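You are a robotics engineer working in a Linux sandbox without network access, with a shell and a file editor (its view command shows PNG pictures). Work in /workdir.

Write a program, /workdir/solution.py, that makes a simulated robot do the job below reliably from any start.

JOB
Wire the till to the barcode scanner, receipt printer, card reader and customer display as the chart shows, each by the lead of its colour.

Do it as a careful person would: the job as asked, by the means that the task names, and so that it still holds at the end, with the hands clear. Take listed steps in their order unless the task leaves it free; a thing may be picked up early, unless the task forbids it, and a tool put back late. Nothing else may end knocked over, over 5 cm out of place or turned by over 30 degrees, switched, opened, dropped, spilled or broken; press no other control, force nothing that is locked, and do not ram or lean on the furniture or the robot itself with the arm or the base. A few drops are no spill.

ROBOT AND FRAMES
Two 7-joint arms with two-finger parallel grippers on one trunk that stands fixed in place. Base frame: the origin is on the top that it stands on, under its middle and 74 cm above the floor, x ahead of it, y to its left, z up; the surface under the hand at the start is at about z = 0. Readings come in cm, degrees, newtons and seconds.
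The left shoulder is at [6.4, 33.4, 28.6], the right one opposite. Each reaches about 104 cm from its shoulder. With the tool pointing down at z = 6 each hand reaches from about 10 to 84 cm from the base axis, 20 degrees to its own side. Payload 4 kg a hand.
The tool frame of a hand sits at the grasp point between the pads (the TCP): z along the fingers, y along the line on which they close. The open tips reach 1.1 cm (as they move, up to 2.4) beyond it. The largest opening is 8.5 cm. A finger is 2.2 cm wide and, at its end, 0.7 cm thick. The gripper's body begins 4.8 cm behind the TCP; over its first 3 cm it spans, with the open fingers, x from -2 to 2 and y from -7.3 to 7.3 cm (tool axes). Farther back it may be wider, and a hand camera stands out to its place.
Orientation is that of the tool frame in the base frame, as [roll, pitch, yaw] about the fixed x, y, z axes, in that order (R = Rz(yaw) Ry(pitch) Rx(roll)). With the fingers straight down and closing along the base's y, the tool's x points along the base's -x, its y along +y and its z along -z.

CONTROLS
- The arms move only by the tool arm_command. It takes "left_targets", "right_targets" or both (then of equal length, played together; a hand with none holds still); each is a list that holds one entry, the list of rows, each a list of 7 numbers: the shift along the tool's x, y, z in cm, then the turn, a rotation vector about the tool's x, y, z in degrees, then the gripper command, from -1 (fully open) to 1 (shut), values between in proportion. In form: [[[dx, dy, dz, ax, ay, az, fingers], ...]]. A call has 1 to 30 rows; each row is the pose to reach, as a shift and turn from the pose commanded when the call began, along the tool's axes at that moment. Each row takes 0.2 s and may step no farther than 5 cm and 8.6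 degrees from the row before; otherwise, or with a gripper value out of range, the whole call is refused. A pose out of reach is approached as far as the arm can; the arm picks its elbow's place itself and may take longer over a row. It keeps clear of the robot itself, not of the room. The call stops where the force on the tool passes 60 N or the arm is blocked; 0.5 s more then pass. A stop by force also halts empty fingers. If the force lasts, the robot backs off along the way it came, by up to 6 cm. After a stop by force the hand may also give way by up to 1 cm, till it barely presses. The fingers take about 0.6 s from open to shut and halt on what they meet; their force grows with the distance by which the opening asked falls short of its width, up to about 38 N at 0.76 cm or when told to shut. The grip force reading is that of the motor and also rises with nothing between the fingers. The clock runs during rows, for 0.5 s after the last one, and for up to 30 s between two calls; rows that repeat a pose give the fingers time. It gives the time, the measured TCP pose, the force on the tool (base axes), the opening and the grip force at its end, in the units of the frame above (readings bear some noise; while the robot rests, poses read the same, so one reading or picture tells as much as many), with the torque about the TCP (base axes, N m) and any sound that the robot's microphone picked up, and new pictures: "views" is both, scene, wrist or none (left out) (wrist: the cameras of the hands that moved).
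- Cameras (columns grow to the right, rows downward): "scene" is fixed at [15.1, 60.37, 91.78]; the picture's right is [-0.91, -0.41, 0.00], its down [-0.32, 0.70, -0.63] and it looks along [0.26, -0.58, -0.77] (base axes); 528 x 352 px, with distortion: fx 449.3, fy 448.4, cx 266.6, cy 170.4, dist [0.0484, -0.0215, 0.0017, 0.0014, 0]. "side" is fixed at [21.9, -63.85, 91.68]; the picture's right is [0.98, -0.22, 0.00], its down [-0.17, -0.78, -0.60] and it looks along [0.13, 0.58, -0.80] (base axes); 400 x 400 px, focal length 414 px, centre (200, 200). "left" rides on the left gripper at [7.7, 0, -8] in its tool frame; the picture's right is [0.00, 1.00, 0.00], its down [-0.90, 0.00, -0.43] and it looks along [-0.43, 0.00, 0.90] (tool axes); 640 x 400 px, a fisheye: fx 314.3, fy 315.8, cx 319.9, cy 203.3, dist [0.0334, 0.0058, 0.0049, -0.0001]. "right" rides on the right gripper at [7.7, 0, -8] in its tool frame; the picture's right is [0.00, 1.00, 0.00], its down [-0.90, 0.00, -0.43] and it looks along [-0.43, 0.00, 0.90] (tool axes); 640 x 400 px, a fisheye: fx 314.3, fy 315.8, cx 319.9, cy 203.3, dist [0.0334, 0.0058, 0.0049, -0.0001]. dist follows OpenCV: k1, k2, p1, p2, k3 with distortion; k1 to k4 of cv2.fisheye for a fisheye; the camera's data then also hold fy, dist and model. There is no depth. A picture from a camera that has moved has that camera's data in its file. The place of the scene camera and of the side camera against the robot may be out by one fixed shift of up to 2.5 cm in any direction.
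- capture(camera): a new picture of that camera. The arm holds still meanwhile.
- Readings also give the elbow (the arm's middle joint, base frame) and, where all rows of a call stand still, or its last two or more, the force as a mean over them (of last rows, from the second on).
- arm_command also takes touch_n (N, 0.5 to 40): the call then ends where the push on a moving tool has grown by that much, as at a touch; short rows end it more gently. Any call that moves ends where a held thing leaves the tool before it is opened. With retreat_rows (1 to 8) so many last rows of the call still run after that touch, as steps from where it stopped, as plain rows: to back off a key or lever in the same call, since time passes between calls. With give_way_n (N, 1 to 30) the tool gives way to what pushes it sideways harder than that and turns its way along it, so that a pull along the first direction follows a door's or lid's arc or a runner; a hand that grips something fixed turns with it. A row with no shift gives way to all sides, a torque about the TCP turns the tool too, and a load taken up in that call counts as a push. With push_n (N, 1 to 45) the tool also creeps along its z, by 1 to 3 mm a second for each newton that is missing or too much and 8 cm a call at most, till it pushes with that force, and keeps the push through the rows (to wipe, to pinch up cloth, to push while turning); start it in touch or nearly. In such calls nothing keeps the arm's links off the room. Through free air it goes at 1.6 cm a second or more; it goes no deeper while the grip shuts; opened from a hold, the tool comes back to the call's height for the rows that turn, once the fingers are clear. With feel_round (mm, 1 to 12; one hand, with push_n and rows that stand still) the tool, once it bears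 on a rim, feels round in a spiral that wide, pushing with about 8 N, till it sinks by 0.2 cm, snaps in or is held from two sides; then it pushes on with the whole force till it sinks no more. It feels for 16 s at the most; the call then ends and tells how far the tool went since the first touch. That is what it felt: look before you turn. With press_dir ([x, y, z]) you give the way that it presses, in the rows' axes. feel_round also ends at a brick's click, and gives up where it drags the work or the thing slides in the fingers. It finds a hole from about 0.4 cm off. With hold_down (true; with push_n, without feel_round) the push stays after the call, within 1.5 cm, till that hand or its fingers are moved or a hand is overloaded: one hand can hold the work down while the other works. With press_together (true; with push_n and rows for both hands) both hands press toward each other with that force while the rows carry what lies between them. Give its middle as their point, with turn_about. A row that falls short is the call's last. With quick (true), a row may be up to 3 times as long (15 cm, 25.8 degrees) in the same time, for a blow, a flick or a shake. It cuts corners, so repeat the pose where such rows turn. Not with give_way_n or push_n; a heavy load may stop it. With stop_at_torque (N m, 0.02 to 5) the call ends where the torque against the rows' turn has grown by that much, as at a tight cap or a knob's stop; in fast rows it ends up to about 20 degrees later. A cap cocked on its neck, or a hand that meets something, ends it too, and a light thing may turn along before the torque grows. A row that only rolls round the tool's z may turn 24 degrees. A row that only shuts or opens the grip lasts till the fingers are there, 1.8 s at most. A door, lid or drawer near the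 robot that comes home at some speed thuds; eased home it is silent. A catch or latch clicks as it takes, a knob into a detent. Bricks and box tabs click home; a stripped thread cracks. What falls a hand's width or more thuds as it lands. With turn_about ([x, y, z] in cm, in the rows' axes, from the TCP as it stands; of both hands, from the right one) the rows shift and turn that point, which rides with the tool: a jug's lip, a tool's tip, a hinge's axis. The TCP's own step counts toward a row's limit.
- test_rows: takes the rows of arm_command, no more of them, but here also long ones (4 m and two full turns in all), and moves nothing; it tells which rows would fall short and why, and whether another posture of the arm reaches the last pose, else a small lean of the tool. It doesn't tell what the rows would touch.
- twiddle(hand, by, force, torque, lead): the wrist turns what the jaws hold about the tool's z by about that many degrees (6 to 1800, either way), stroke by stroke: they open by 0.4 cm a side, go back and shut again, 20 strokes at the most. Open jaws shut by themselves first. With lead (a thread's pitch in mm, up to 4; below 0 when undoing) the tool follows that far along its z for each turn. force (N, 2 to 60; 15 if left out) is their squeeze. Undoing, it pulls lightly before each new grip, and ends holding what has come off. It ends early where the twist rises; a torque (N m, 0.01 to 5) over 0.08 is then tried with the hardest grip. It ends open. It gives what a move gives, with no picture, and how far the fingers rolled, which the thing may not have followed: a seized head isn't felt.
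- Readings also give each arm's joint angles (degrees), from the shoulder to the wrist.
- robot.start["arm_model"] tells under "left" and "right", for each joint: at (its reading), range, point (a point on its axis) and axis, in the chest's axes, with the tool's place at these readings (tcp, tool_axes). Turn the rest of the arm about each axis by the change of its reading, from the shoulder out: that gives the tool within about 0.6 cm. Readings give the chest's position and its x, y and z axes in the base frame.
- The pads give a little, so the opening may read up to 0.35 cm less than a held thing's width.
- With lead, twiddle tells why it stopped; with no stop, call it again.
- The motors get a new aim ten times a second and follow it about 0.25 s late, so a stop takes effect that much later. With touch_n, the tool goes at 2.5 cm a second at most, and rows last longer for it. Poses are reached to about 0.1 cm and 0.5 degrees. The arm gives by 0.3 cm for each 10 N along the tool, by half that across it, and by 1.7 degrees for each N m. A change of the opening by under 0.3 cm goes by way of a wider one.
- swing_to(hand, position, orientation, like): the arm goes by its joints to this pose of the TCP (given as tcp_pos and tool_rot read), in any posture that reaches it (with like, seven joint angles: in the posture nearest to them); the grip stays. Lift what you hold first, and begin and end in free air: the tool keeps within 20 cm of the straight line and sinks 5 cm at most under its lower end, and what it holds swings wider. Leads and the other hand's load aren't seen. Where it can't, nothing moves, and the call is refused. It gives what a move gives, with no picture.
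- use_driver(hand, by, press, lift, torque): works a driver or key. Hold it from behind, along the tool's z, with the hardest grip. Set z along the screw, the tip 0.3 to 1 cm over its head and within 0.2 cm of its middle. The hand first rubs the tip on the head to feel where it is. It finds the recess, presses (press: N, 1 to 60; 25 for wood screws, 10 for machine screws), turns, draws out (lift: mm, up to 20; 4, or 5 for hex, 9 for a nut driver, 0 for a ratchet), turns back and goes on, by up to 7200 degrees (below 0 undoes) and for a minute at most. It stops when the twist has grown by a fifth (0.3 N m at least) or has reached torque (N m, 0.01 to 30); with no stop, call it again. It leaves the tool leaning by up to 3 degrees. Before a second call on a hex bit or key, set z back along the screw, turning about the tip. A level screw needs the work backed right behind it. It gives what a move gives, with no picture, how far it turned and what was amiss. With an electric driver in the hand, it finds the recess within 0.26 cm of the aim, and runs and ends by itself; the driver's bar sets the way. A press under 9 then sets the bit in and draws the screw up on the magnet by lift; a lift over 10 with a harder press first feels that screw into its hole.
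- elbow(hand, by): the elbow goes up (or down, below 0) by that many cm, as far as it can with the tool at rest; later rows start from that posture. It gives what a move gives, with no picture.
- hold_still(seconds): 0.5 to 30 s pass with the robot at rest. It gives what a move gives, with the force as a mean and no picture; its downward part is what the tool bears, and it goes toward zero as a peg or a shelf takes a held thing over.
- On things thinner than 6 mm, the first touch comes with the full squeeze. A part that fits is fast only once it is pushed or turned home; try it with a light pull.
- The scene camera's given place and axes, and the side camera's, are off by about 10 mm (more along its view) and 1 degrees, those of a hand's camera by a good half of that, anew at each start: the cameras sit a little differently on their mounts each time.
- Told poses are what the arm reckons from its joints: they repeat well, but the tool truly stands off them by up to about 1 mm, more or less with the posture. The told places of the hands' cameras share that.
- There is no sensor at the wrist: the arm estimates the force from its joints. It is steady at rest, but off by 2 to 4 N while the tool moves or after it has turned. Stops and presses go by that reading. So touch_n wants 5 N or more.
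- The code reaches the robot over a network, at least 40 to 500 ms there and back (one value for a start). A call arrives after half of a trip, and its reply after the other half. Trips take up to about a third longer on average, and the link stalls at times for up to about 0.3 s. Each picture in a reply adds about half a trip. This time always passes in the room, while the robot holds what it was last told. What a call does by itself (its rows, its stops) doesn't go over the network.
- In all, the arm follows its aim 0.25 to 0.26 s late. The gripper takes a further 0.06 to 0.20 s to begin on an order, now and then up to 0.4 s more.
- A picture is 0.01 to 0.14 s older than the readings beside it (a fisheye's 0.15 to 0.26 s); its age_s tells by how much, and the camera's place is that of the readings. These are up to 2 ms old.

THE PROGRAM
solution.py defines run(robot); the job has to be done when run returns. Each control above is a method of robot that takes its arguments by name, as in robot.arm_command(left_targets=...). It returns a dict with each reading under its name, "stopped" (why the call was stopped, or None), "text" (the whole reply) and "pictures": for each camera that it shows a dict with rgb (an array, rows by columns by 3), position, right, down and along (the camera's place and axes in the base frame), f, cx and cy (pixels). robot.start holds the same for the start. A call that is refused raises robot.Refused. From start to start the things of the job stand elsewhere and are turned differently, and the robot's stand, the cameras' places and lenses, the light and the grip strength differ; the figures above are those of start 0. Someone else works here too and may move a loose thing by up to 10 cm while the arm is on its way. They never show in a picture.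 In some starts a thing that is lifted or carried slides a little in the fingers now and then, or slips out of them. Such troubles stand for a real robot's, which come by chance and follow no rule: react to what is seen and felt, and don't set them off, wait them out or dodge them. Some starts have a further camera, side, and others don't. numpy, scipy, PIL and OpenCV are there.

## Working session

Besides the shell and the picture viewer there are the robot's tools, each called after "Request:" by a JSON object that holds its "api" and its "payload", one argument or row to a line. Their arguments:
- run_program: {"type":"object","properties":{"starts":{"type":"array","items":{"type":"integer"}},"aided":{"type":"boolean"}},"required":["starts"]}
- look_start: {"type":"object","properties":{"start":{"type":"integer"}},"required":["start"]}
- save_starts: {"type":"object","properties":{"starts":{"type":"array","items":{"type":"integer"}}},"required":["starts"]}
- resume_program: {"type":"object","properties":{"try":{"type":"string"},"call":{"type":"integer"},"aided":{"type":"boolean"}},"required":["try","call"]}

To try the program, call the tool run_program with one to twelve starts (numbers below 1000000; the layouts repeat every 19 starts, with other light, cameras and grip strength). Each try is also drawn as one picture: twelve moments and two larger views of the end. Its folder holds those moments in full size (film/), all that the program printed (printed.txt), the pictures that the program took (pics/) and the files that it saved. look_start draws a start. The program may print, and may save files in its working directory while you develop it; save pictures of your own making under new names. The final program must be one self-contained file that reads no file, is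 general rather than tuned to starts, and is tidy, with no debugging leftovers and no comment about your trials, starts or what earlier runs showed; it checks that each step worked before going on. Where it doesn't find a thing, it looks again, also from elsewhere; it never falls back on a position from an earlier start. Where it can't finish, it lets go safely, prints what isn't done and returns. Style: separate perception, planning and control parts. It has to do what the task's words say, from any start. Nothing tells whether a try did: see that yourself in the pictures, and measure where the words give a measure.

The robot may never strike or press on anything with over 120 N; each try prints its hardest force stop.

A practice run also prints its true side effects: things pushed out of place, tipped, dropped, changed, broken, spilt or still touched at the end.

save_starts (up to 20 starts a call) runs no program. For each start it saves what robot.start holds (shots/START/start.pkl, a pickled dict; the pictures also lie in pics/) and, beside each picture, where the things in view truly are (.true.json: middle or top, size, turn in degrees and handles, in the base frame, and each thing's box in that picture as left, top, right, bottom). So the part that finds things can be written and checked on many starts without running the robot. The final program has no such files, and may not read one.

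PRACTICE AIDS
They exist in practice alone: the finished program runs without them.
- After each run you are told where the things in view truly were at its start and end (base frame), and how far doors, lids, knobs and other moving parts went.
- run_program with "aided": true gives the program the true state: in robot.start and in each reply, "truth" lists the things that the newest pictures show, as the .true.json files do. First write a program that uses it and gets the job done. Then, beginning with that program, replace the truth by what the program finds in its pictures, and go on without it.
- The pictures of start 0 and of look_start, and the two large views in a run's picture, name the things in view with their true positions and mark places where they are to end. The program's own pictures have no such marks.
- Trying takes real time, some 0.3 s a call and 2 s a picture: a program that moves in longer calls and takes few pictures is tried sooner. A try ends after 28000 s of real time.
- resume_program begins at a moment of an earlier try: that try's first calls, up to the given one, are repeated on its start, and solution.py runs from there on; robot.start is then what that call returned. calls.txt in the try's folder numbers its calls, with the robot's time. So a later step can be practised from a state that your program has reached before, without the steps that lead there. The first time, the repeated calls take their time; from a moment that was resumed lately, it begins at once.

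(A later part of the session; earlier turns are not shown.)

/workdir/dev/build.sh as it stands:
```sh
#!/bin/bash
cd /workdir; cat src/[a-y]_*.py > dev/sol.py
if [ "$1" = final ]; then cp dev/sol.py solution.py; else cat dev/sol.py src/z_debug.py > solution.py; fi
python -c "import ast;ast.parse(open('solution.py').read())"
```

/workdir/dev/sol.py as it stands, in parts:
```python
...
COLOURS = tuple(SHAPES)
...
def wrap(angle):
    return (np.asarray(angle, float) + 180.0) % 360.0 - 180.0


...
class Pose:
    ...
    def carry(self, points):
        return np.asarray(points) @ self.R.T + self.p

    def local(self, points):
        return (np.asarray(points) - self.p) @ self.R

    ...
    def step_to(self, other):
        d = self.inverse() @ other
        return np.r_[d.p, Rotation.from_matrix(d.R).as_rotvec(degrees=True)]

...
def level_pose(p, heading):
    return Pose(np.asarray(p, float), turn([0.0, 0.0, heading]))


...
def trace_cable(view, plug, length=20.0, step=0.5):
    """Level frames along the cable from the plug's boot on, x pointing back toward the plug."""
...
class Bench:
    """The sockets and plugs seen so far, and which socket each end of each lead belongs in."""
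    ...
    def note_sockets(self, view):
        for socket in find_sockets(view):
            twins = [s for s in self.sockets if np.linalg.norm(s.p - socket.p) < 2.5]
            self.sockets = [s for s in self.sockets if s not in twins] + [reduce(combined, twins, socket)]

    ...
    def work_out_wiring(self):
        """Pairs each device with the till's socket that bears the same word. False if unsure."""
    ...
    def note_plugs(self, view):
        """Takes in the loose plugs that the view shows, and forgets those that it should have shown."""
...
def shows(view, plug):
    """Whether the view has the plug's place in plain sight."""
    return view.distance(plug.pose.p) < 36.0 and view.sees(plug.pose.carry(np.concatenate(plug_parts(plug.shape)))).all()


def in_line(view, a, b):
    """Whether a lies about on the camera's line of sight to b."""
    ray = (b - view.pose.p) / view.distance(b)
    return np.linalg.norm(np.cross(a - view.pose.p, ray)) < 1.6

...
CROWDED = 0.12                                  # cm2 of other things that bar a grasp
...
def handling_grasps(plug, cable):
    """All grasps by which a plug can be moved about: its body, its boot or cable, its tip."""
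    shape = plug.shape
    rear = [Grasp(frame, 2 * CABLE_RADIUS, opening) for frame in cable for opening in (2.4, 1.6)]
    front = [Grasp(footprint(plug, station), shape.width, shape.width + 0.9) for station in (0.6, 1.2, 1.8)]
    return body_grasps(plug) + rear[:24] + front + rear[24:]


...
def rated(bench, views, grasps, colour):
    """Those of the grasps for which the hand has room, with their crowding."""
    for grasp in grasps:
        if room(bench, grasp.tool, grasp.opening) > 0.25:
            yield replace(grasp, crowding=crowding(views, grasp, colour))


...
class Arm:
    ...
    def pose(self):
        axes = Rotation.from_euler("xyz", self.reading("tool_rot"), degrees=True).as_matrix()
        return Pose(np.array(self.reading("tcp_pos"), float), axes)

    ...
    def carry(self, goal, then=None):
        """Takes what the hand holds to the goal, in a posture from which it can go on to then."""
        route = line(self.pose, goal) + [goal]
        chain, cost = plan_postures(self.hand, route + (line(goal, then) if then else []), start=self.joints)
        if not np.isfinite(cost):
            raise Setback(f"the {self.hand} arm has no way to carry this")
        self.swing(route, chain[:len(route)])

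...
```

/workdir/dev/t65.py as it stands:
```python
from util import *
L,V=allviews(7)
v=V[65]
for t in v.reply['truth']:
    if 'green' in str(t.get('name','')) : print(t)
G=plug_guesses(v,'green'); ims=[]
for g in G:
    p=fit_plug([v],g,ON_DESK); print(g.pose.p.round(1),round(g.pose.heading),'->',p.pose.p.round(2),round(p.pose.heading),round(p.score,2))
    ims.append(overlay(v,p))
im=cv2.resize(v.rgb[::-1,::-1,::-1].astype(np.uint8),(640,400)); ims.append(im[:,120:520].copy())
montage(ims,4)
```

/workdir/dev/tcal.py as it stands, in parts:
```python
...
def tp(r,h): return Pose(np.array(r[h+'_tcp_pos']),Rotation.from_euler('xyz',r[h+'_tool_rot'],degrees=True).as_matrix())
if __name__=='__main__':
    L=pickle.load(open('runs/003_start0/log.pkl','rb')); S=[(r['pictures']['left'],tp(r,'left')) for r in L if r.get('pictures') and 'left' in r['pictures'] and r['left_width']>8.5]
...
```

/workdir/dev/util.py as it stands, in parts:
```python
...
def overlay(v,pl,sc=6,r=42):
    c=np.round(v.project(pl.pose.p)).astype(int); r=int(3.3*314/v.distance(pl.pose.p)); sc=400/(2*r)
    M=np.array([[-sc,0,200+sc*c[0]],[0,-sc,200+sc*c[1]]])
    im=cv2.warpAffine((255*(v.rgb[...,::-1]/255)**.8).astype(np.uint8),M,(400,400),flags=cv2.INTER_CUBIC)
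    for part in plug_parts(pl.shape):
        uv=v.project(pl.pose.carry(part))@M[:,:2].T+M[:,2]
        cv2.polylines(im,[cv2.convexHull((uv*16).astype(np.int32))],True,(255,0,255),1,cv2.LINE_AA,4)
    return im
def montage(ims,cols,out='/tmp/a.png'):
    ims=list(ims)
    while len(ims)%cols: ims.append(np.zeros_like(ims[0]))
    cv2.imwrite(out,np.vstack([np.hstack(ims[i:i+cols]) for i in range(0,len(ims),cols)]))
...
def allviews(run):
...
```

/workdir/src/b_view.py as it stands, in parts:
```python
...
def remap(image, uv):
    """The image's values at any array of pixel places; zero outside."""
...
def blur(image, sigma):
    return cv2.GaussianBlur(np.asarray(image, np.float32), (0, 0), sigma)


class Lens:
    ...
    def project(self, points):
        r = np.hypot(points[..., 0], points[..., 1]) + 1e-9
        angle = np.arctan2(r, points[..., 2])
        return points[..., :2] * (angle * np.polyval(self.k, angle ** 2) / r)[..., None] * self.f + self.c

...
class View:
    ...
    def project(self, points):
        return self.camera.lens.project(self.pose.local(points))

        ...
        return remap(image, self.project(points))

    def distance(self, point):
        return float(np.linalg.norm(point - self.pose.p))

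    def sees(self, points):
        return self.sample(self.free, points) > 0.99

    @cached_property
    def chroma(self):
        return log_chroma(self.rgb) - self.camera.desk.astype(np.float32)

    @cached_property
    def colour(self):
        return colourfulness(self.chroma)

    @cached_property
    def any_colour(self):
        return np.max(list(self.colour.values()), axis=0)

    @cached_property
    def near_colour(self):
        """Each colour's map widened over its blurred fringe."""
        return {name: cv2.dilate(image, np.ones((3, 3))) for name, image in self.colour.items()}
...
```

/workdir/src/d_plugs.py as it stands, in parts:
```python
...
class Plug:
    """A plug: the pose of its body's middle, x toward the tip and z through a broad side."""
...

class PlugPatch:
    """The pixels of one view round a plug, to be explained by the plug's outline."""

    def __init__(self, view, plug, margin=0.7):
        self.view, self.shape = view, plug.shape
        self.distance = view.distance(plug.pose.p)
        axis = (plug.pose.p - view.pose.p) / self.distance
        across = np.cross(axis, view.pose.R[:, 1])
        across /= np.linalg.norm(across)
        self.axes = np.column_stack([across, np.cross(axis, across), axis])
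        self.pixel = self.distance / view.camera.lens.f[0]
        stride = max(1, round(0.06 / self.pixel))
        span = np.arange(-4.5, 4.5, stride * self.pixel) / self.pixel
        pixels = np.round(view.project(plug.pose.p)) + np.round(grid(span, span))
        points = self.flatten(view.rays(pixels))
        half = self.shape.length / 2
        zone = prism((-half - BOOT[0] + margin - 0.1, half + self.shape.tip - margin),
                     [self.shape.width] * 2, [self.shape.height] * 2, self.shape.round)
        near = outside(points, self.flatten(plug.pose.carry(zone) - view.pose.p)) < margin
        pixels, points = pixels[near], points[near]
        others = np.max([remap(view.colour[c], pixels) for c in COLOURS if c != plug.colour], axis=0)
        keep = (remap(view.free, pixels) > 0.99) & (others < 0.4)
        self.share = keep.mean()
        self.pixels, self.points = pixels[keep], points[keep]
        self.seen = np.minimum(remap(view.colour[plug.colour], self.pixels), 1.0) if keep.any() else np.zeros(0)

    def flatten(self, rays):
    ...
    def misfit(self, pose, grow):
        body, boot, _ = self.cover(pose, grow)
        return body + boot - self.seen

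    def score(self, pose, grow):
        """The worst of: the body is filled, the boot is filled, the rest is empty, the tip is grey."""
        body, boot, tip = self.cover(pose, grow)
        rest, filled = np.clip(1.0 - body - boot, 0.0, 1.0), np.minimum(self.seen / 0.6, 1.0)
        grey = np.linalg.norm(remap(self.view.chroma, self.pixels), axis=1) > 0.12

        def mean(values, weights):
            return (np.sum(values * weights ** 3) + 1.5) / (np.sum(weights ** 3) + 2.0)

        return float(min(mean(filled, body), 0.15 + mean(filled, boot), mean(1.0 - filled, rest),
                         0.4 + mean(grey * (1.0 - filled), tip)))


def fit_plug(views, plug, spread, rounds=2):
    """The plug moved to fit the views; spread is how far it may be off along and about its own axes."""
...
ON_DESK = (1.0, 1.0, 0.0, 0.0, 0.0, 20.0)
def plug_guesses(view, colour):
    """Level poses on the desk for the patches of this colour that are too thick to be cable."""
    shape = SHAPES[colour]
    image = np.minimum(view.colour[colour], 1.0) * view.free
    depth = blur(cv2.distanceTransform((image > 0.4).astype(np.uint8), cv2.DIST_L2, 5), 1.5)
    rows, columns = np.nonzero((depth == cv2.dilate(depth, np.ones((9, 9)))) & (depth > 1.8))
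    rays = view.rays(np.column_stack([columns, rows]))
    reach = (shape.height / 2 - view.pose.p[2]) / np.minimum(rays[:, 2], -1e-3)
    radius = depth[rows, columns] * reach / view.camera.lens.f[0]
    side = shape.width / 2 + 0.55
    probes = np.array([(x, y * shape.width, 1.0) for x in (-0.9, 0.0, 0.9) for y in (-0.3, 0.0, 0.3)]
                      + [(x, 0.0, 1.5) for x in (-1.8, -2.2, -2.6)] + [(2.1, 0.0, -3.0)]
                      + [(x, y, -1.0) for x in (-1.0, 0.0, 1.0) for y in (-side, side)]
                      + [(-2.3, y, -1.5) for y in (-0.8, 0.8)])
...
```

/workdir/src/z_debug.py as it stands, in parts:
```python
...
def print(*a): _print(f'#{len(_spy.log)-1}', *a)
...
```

View /tmp/a.png

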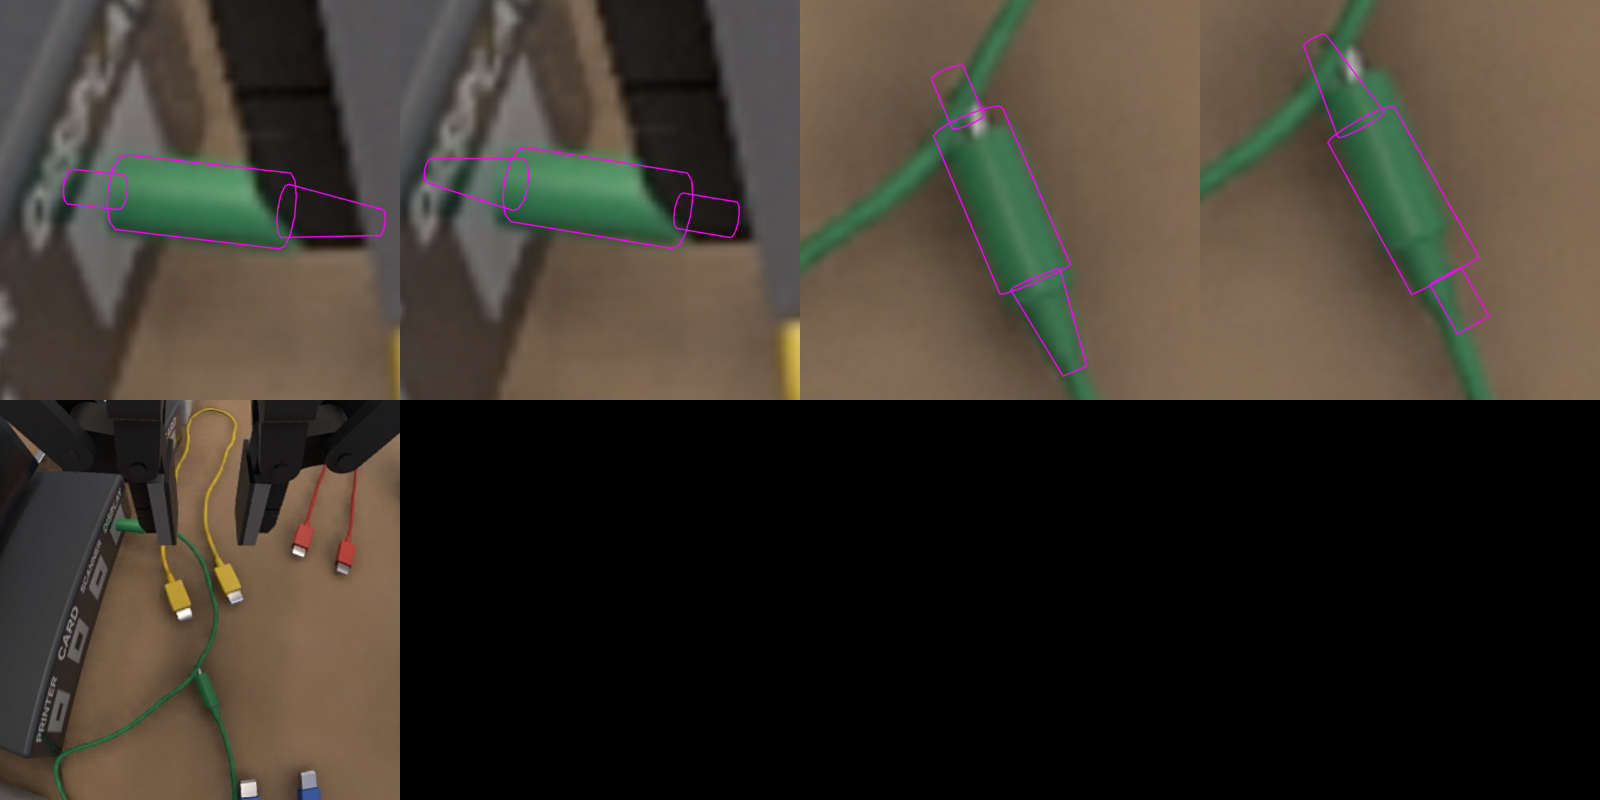

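```bash
cd /workdir; cat > dev/t65b.py <<'E'
from util import *
L,V=allviews(7)
v=V[65]; c=np.round(v.project(np.array([32.3,-5.5,0.6]))).astype(int); r=45
def crop(im): return cv2.resize(im[c[1]-r:c[1]+r,c[0]-r:c[0]+r][::-1,::-1],(450,450),interpolation=cv2.INTER_NEAREST)
g=lambda m: np.dstack([np.clip(m*255,0,255).astype(np.uint8)]*3)
montage([crop(v.rgb[...,::-1].astype(np.uint8)),crop(g(v.colour['green']/1.5)),crop(g(v.colour['green']>0.5)),crop(g(v.things))],4)
E
python dev/t65b.py; cat dev/tb.py | head -40; ls dev shots | head -80
```

```text
from util import *
L=load('003_start0'); V=views(L,'left'); W=views(L,'right')
b=Bench()
for v in (V[0],V[28],V[29],W[3]):
    t=time.time(); b.note_sockets(v); t1=time.time(); b.note_plugs(v); print(t1-t,time.time()-t1,len(b.sockets),b.work_out_wiring())
for k,s in b.ports.items(): print(k,s.p.round(2),s.heading,s.error)
t=time.time()
for p in b.plugs:
    g=best_grasp(b,[V[0]],body_grasps(p),p.colour)
    print(p.colour,p.pose.p.round(1),g and (g.opening,g.crowding),[(k[1],round(task_cost(b,p,k),2)) for k in b.open_ports(p.colour)],len(trace_cable(V[0],p)))
print(time.time()-t)
W={s:label_of(s) for s in b.ports.values()}
print(np.round([[likeness(W[b.ports[c,TILL]],W[b.ports[d,DEVICE]]) for d in COLOURS] for c in COLOURS],2))
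dev:
ba.py
ba2.py
build.sh
cam.py
col.py
crop.py
dist.py
face.py
fing.py
fing2.py
fitshape.py
kin.py
l.py
lib0.py
pics.py
rect.py
show.py
sol.py
t1.py
t65.py
t65b.py
tb.py
tcal.py
tcal2.py
tcol.py
thand.py
times.py
tk.py
tover.py
tplan.py
tplug.py
tsock.py
util.py

shots:
0
1
10
11
12
13
14
15
16
17
18
2
3
4
5
6
7
8
9
```

View /tmp/a.png

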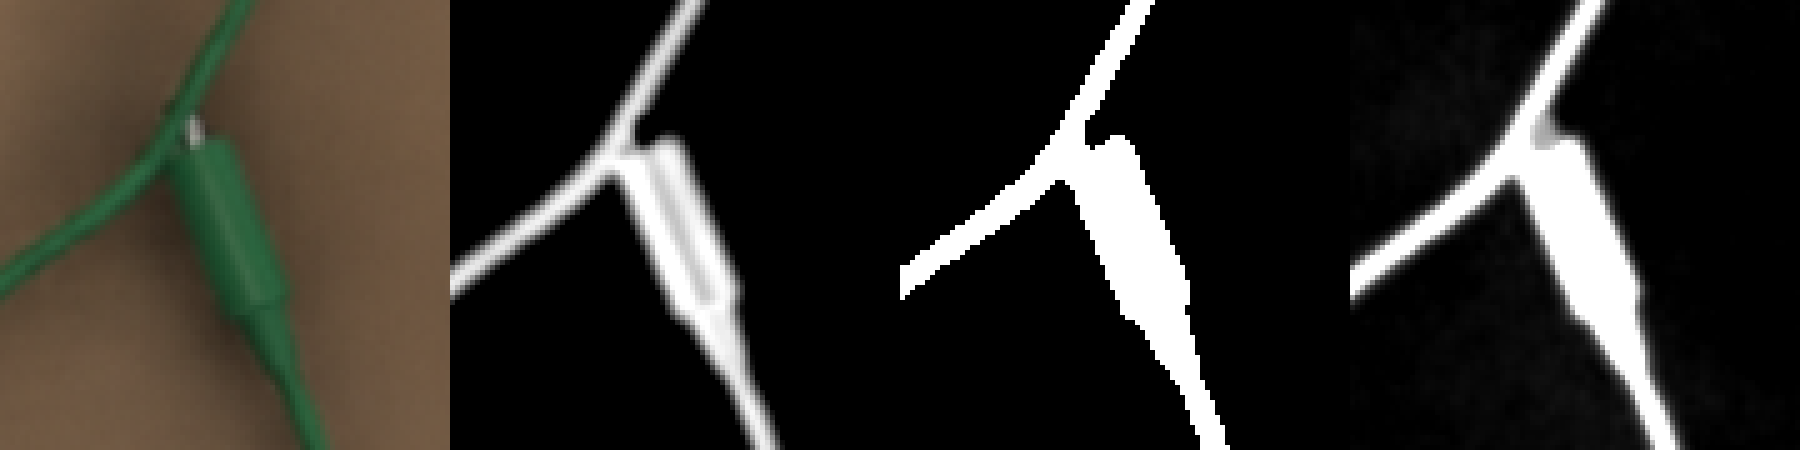

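```bash
cd /workdir; python - <<'E'
import re
s=open('src/d_plugs.py').read()
s=s.replace('''        self.seen = np.minimum(remap(view.colour[plug.colour], self.pixels), 1.0) if keep.any() else np.zeros(0)
''','''        self.seen = np.minimum(remap(view.colour[plug.colour], pixels), 1.0)[keep]
        self.cable = remap(thin_parts(view, plug.colour, 0.45 / self.pixel), pixels)[keep]
''')
s=s.replace('''        return body + boot - self.seen
''','''        excess = body + boot - self.seen
        return np.where(excess < 0.0, excess * (1.0 - 0.85 * self.cable), excess)
''')
s=s.replace('''        return float(min(mean(filled, body), 0.15 + mean(filled, boot), mean(1.0 - filled, rest),
                         0.4 + mean(grey * (1.0 - filled), tip)))
''','''        counts = 1.0 - 0.4 * self.cable
        return float(min(mean(filled, body), 0.15 + mean(filled, boot), mean(1.0 - filled, rest * counts),
                         0.4 + mean(grey * (1.0 - filled), tip * counts)))
''')
s=s.replace('''class PlugPatch:''','''def thin_parts(view, colour, radius):
    """1 where a colour's patch is too narrow to hold a disc of that radius in pixels."""
    core = view.depth_inside[colour] > radius
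    from_core = cv2.distanceTransform((~core).astype(np.uint8), cv2.DIST_L2, 5)
    return np.clip((from_core - radius - 1.5) / 1.5, 0.0, 1.0)


class PlugPatch:''')
s=s.replace('''    depth = blur(cv2.distanceTransform((image > 0.4).astype(np.uint8), cv2.DIST_L2, 5), 1.5)
''','''    depth = blur(view.depth_inside[colour], 1.5)
''')
open('src/d_plugs.py','w').write(s)
s=open('src/b_view.py').read()
s=s.replace('''    @cached_property
    def things(self):''','''    @cached_property
    def depth_inside(self):
        """For each colour, how many pixels deep inside a patch of that colour each pixel lies."""
        return {name: cv2.distanceTransform((image * self.free > 0.4).astype(np.uint8), cv2.DIST_L2, 5)
                for name, image in self.colour.items()}

    @cached_property
    def things(self):''')
open('src/b_view.py','w').write(s)
E
dev/build.sh; python dev/t65.py
cat > dev/tdet.py <<'E'
from util import *
# detection statistics against truth: tdet.py run...
def true_plugs(r):
    out=[]
    for t in r.get('truth') or []:
        if t['name'].endswith(' plug'):
            out.append((t['name'].split()[0],np.array(t['centre']),t))
    return out
if __name__=='__main__':
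  ims=[]
  for run in sys.argv[1:]:
    L,V=allviews(run)
    for i,v in V.items():
        if i==0: continue
        T=true_plugs(v.reply)
        for c in COLOURS:
            fits=[fit_plug([v],g,ON_DESK) for g in plug_guesses(v,c)]
            used=set()
            for cc,p,t in T:
                if cc!=c or p[2]>1.5: continue
                h=t['yaw']+90
                near=[f for f in fits if np.linalg.norm(f.pose.p[:2]-p[:2])<1.2]
                used|=set(map(id,near))
                pl=Plug(c,level_pose(p,h))
                if not shows(v,pl): continue
                good=[f for f in near if abs(wrap(f.pose.heading-h))<25]; bad=[f for f in near if f not in good]
                g=max(good,key=lambda f:f.score,default=None); b=max([f.score for f in bad],default=0)
                flag=g is None or g.score<0.75 or b>g.score-0.15
                if flag: ims.append(overlay(v,g or pl)); cv2.putText(ims[-1],f'{run}#{i} {g and round(g.score,2)} {b:.2f}',(5,20),0,.7,(0,255,255),2)
                if flag or '-v' in os.environ.get('O',''): print(run,i,c,g and (round(g.score,2),pl.pose.step_to(g.pose).round(2)[[0,1,5]]),round(b,2),t['tilt'],p[2],round(v.distance(p)))
            for f in fits:
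                if id(f) not in used and f.score>0.55 and not any(cc==c and in_line(v,f.pose.p,p) for cc,p,t in T):
                    print('  false',run,i,c,f.pose.p.round(1),round(f.score,2)); ims.append(overlay(v,f)); cv2.putText(ims[-1],f'F {run}#{i} {f.score:.2f}',(5,20),0,.7,(0,0,255),2)
  if ims: montage([cv2.resize(i,(270,270)) for i in ims[:36]],6)
E
time O=-v python dev/tdet.py 7 | awk 'NR%3==0' | head -70
```

```text
{'name': 'green lead', 'centre': [34.9, -1.5, 0.9], 'corners': [[39.4, -18.8, 2.8], [42.0, 5.3, 0.8], [31.0, 9.1, 0.2], [34.5, -16.4, 2.0]], 'top_z': 2.9}
{'name': 'green plug', 'centre': [41.6, -18.7, 2.8], 'size': [1.2, 1.2, 4.8], 'yaw': -90.0, 'tilt': 90, 'foot_top_z': [2.2, 3.5]}
{'name': 'green plug', 'centre': [32.3, -5.5, 0.6], 'size': [1.2, 1.2, 4.8], 'yaw': -149.0, 'tilt': 90, 'foot_top_z': [-0.1, 1.3]}
[ 43.9 -20.5   0.6] -20 -> [ 42.55 -20.26   0.6 ] 0 0.9
[ 43.  -20.2   0.6] 170 -> [ 42.39 -20.23   0.6 ] 177 0.49
[32.4 -5.8  0.6] -60 -> [32.23 -5.51  0.6 ] -58 0.73
[31.8 -4.9  0.6] 130 -> [31.82 -4.91  0.6 ] 128 0.64
7 9 yellow (0.92, array([-0.05,  0.04, -1.01])) 0.58 90 0.6 35
7 9 blue (0.97, array([-0.1 , -0.03,  0.34])) 0.39 90 0.7 34
7 11 red (0.94, array([-0.05,  0.11, -0.16])) 0.51 90 0.6 31
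7 16 blue (0.96, array([-0.23, -0.02,  0.58])) 0.64 90 0.7 32
7 20 green (0.95, array([-0.06, -0.07,  0.39])) 0.6 90 0.6 29
  false 7 27 red [ 46.6 -40.7   0.6] 0.57
7 27 green (0.95, array([-0.17, -0.05, -0.09])) 0.6 90 0.6 26
7 29 blue (0.98, array([-0.27, -0.07, -0.23])) 0 90 0.7 21
7 33 blue (0.98, array([-0.36, -0.09, -0.58])) 0.45 90 0.7 13
7 39 yellow (0.95, array([ 0.12,  0.06, -0.61])) 0.47 90 0.6 24
  false 7 39 green [ 44.6 -15.6   0.6] 0.61
7 42 yellow (0.93, array([ 0.14,  0.07, -0.4 ])) 0.43 90 0.6 14
7 65 red (0.93, array([0.06, 0.11, 0.17])) 0.51 90 0.6 33
7 65 yellow (0.93, array([ 0.17,  0.07, -0.09])) 0.55 90 0.6 29
  false 7 68 red [54.9 34.7  0.6] 0.67
7 68 blue (0.96, array([-0.19, -0.01,  0.23])) 0.6 90 0.7 33
7 77 yellow (0.94, array([-0.11,  0.14, -0.77])) 0.47 90 0.6 25
7 77 blue (0.96, array([ 0.01, -0.18, -0.48])) 0.66 90 0.7 34
7 79 red (0.94, array([-0.13,  0.15,  0.25])) 0.5 90 0.6 26
  false 7 91 red [ 51.8 -43.1   0.6] 0.71
7 94 green (0.9, array([-0.07, -0.07, -0.15])) 0.58 90 0.6 12
7 103 green (0.83, array([-0.  ,  0.04,  2.34])) 0.69 91 0.6 24
7 107 blue (0.97, array([-0.03, -0.14,  0.37])) 0.58 90 0.7 25
  false 7 120 yellow [41.5 15.6  0.6] 0.62
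  false 7 120 yellow [43.4 16.5  0.6] 0.6
7 139 blue (0.93, array([-0.36, -0.12,  0.33])) 0.51 90 0.7 23
7 148 red (0.94, array([-0.08,  0.16,  0.15])) 0.49 90 0.6 26
  false 7 160 red [43.8 -8.5  0.6] 0.61
  false 7 160 red [ 34.5 -12.3   0.6] 0.55
  false 7 163 red [ 62.6 -53.2   0.6] 0.9
  false 7 172 red [ 61.2 -39.3   0.6] 0.77
  false 7 172 green [ 60.6 -46.5   0.6] 0.61
7 176 blue (0.96, array([-0.34, -0.02,  0.72])) 0.59 90 0.7 32
  false 7 193 yellow [32.5 -3.8  0.5] 0.64
7 214 blue (0.85, array([-0.89, -0.14, -1.96])) 0 90 0.7 26
7 216 blue (0.85, array([-0.87, -0.12, -1.88])) 0 90 0.7 26
7 218 blue (0.92, array([-0.55, -0.08, -0.41])) 0 90 0.7 19
7 228 green (0.86, array([-0.03, -0.03,  2.05])) 0.73 92 0.6 32
real	0m54.344s
user	0m59.400s
sys	0m1.042s
```

View /tmp/a.png

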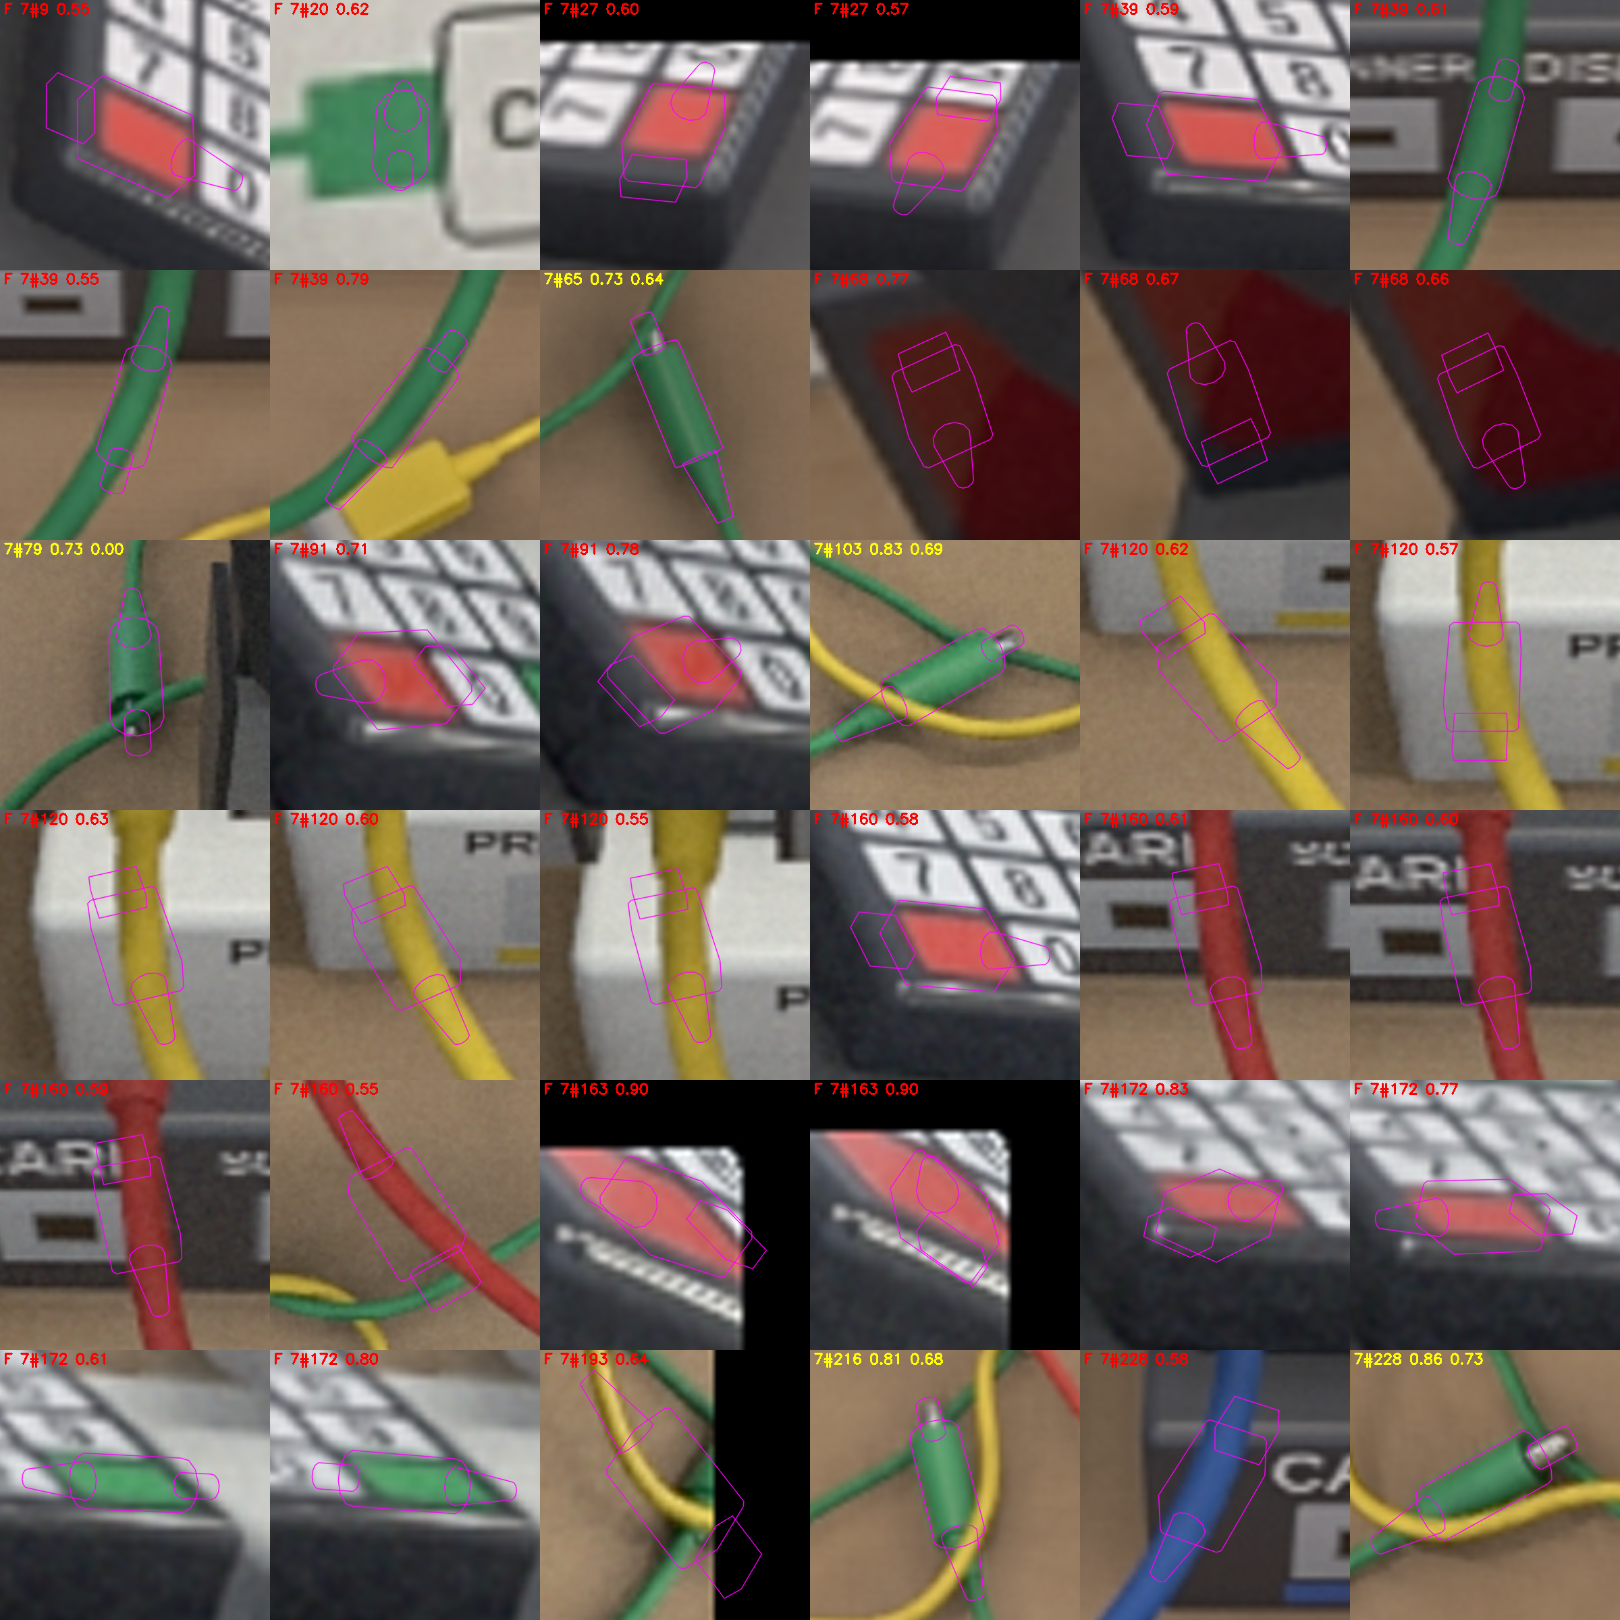

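```bash
cd /workdir; cat > dev/t214.py <<'E'
from util import *
from tdet import true_plugs
L,V=allviews(7); ims=[]
for i,c in ((214,'blue'),(218,'blue'),(33,'blue'),(29,'blue')):
    v=V[i]
    for cc,p,t in true_plugs(v.reply):
        if cc==c and p[2]<1.5 and shows(v,Plug(c,level_pose(p,0))):
            pl=Plug(c,level_pose(p,t['yaw']+90)); f=fit_plug([v],pl,ON_DESK); print(i,t,pl.pose.step_to(f.pose).round(2),f.score)
            ims+=[overlay(v,pl),overlay(v,f)]
montage(ims[:12],4)
E
python dev/t214.py
```

```text
214 {'name': 'blue plug', 'centre': [27.3, 3.2, 0.7], 'size': [1.6, 1.4, 5.1], 'yaw': -166.0, 'tilt': 90, 'foot_top_z': [0.0, 1.4]} [-0.34 -0.1   0.    0.    0.    0.27] 0.830040538598302
214 {'name': 'blue plug', 'centre': [22.5, 2.4, 0.7], 'size': [1.6, 1.4, 5.1], 'yaw': -168.0, 'tilt': 90, 'foot_top_z': [0.0, 1.4]} [-0.26 -0.08  0.    0.    0.    0.03] 0.9685521952866425
218 {'name': 'blue plug', 'centre': [27.3, 3.2, 0.7], 'size': [1.6, 1.4, 5.1], 'yaw': -166.0, 'tilt': 90, 'foot_top_z': [0.0, 1.4]} [-0.33 -0.05  0.    0.    0.    1.07] 0.9204592099417501
33 {'name': 'blue plug', 'centre': [27.4, 3.4, 0.7], 'size': [1.6, 1.4, 5.1], 'yaw': -167.0, 'tilt': 90, 'foot_top_z': [0.0, 1.4]} [-0.36 -0.09  0.    0.    0.   -0.53] 0.9826135279399046
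29 {'name': 'blue plug', 'centre': [27.4, 3.4, 0.7], 'size': [1.6, 1.4, 5.1], 'yaw': -167.0, 'tilt': 90, 'foot_top_z': [0.0, 1.4]} [-0.36 -0.1   0.    0.    0.   -0.95] 0.9771218599094977
29 {'name': 'blue plug', 'centre': [22.7, 2.4, 0.7], 'size': [1.6, 1.4, 5.1], 'yaw': -167.0, 'tilt': 90, 'foot_top_z': [0.0, 1.4]} [-0.27 -0.07  0.    0.    0.   -0.13] 0.9772186279307478
```

View /tmp/a.png

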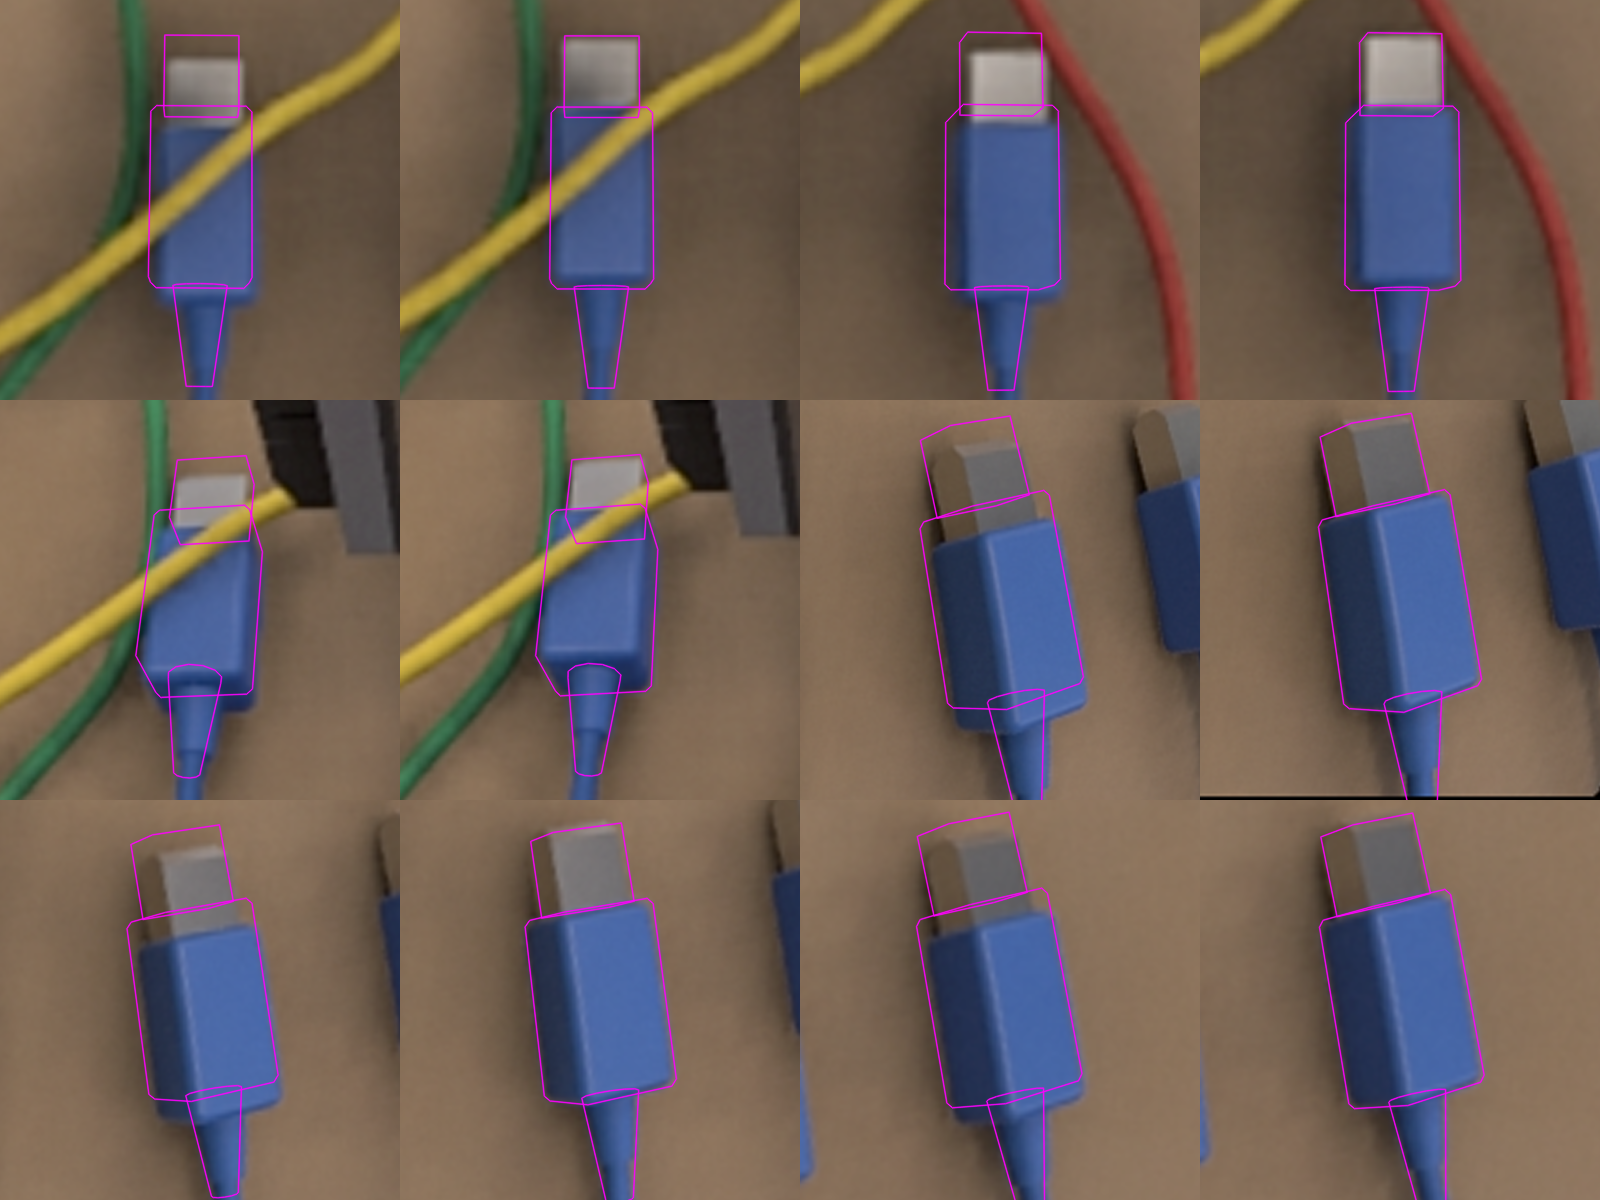

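```bash
cd /workdir; cat > dev/tcrowd.py <<'E'
from util import *
L,V=allviews(7); b=Bench()
for i,v in V.items():
    if i<=20: b.note_sockets(v)
print(b.work_out_wiring())
ims=[]
def draw_grasp(im,v,g,col):
    for s in(-1,1):
        q=g.frame.carry([(x,s*y,0.3) for x,y in((-1.1,g.opening/2),(1.1,g.opening/2),(1.1,g.opening/2+.75),(-1.1,g.opening/2+.75))])
        cv2.polylines(im,[(v.project(q)*2*16).astype(np.int32)],True,col,1,cv2.LINE_AA,4)
for i,c in ((214,'blue'),(214,'green'),(65,'green')):
    v=V[i]; b.plugs=[]; b.note_plugs(v)
    for p in b.plugs:
        if p.colour!=c or p.pose.p[0]<25 or p.pose.p[0]>40: continue
        im=cv2.resize(v.rgb[...,::-1].astype(np.uint8),None,fx=2,fy=2,interpolation=cv2.INTER_CUBIC)
        G=list(rated(b,[v],handling_grasps(p,trace_cable(v,p)),c))
        print(i,c,[(p.pose.local(g.frame.p)[0].round(1).item(),round(g.opening,1),round(float(g.crowding),2)) for g in G])
        for g in G:
            if g.crowding<CROWDED: draw_grasp(im,v,g,(255,255,255))
        ims.append(im[::-1,::-1][:,240:1040].copy())
montage(ims,2)
E
python dev/tcrowd.py
```

```text
True
214 blue [(-0.3, 3.2, 2.38), (-0.1, 3.2, 2.4), (-0.7, 3.2, 2.11), (-1.0, 3.2, 1.85), (-1.3, 3.2, 1.61), (-0.3, 2.7, 1.99), (-0.1, 2.7, 2.14), (-0.7, 2.7, 1.73), (-1.0, 2.7, 1.46), (-1.3, 2.7, 1.2), (-0.3, 2.4, 1.78), (-0.1, 2.4, 1.97), (-0.7, 2.4, 1.51), (-1.0, 2.4, 1.3), (-1.3, 2.4, 0.98), (-3.0, 2.4, 0.02), (-3.0, 1.6, 0.02), (-3.5, 2.4, 0.05), (-3.5, 1.6, 0.07), (-4.0, 2.4, 0.02), (-4.0, 1.6, 0.05), (-4.5, 2.4, 0.0), (-4.5, 1.6, 0.07), (-5.0, 2.4, 0.0), (-5.0, 1.6, 0.07), (-5.5, 2.4, 0.02), (-5.5, 1.6, 0.1), (-6.0, 2.4, 1.92), (-6.0, 1.6, 1.66), (-6.5, 2.4, 4.01), (-6.5, 1.6, 3.36), (-7.0, 2.4, 6.22), (-7.0, 1.6, 5.18), (0.6, 2.5, 2.26), (1.2, 2.5, 2.69), (1.8, 2.5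, 2.9)]
214 green [(-0.4, 2.8, 3.05), (-0.1, 2.8, 3.38), (-0.7, 2.8, 2.45), (-1.0, 2.8, 1.99), (-1.3, 2.8, 1.9), (-0.4, 2.3, 3.05), (-0.1, 2.3, 3.36), (-0.7, 2.3, 2.47), (-1.0, 2.3, 2.04), (-1.3, 2.3, 1.9), (-0.4, 1.9, 3.14), (-0.1, 1.9, 3.46), (-0.7, 1.9, 2.62), (-1.0, 1.9, 2.16), (-1.3, 1.9, 2.02), (-3.0, 2.4, 4.39), (-3.0, 1.6, 3.94), (-3.5, 2.4, 3.65), (-3.5, 1.6, 3.12), (-4.0, 2.4, 2.71), (-4.0, 1.6, 2.11), (-4.5, 2.4, 1.49), (-4.5, 1.6, 1.13), (-5.0, 2.4, 0.7), (-5.0, 1.6, 0.48), (-5.5, 2.4, 0.12), (-5.5, 1.6, 0.05), (-6.0, 2.4, 0.0), (-6.0, 1.6, 0.0), (-6.5, 2.4, 0.0), (-6.5, 1.6, 0.0), (-7.0, 2.4, 0.36), (-7.0, 1.6, 0.36), (-7.5, 2.4, 0.98), (-7.5, 1.6, 0.98), (-8.0, 2.4, 2.04), (-8.0, 1.6, 1.8), (-8.5, 2.4, 3.1), (-8.5, 1.6, 2.69), (0.6, 2.1, 3.74), (1.2, 2.1, 3.89), (1.8, 2.1, 3.62), (-8.9, 2.4, 4.06), (-8.9, 1.6, 3.34), (-9.4, 2.4, 4.94), (-9.4, 1.6, 4.03), (-9.8, 2.4, 5.69), (-9.8, 1.6, 4.51), (-10.3, 2.4, 5.83), (-10.3, 1.6, 4.7), (-10.6, 2.4, 5.11), (-10.6, 1.6, 4.06), (-11.0, 2.4, 4.42), (-11.0, 1.6, 3.67), (-11.4, 2.4, 3.74), (-11.4, 1.6, 3.17), (-11.7, 2.4, 2.88), (-11.7, 1.6, 2.74), (-12.0, 2.4, 2.3), (-12.0, 1.6, 2.38), (-12.3, 2.4, 2.26), (-12.3, 1.6, 2.38), (-12.6, 2.4, 2.38), (-12.6, 1.6, 2.4), (-12.9, 2.4, 2.4), (-12.9, 1.6, 2.3), (-13.1, 2.4, 2.38), (-13.1, 1.6, 2.23), (-13.3, 2.4, 2.35), (-13.3, 1.6, 2.21), (-13.4, 2.4, 2.35), (-13.4, 1.6, 2.11), (-13.4, 2.4, 2.35), (-13.4, 1.6, 2.33), (-13.4, 2.4, 2.42), (-13.4, 1.6, 2.35), (-13.3, 2.4, 2.3), (-13.3, 1.6, 2.4), (-13.3, 2.4, 2.42), (-13.3, 1.6, 2.54), (-13.2, 2.4, 2.38), (-13.2, 1.6, 2.54), (-13.1, 2.4, 2.21), (-13.1, 1.6, 2.42), (-12.9, 2.4, 2.38), (-12.9, 1.6, 2.54), (-12.7, 2.4, 2.5), (-12.7, 1.6, 2.74), (-12.5, 2.4, 2.47), (-12.5, 1.6, 2.74)]
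65 green [(-0.3, 2.8, 0.58), (-0.1, 2.8, 0.79), (-0.7, 2.8, 0.26), (-1.0, 2.8, 0.0), (-1.3, 2.8, 0.0), (-0.3, 2.3, 0.5), (-0.1, 2.3, 0.74), (-0.7, 2.3, 0.17), (-1.0, 2.3, 0.0), (-1.3, 2.3, 0.0), (-0.3, 1.9, 0.48), (-0.1, 1.9, 0.7), (-0.7, 1.9, 0.12), (-1.0, 1.9, 0.0), (-1.3, 1.9, 0.0), (-3.0, 2.4, 0.0), (-3.0, 1.6, 0.0), (-3.5, 2.4, 0.0), (-3.5, 1.6, 0.0), (-4.0, 2.4, 0.0), (-4.0, 1.6, 0.0), (-4.5, 2.4, 0.0), (-4.5, 1.6, 0.0), (-5.0, 2.4, 0.0), (-5.0, 1.6, 0.0), (-5.5, 2.4, 0.0), (-5.5, 1.6, 0.0), (-6.0, 2.4, 0.0), (-6.0, 1.6, 0.0), (-6.5, 2.4, 0.5), (-6.5, 1.6, 0.5), (-6.9, 2.4, 1.39), (-6.9, 1.6, 1.46), (-7.4, 2.4, 3.14), (-7.4, 1.6, 3.0), (-7.9, 2.4, 5.28), (-7.9, 1.6, 4.87), (-8.4, 2.4, 7.56), (-8.4, 1.6, 6.72), (0.6, 2.1, 0.84), (1.2, 2.1, 0.89), (1.8, 2.1, 1.3), (-8.9, 2.4, 9.55), (-8.9, 1.6, 8.23)]
```

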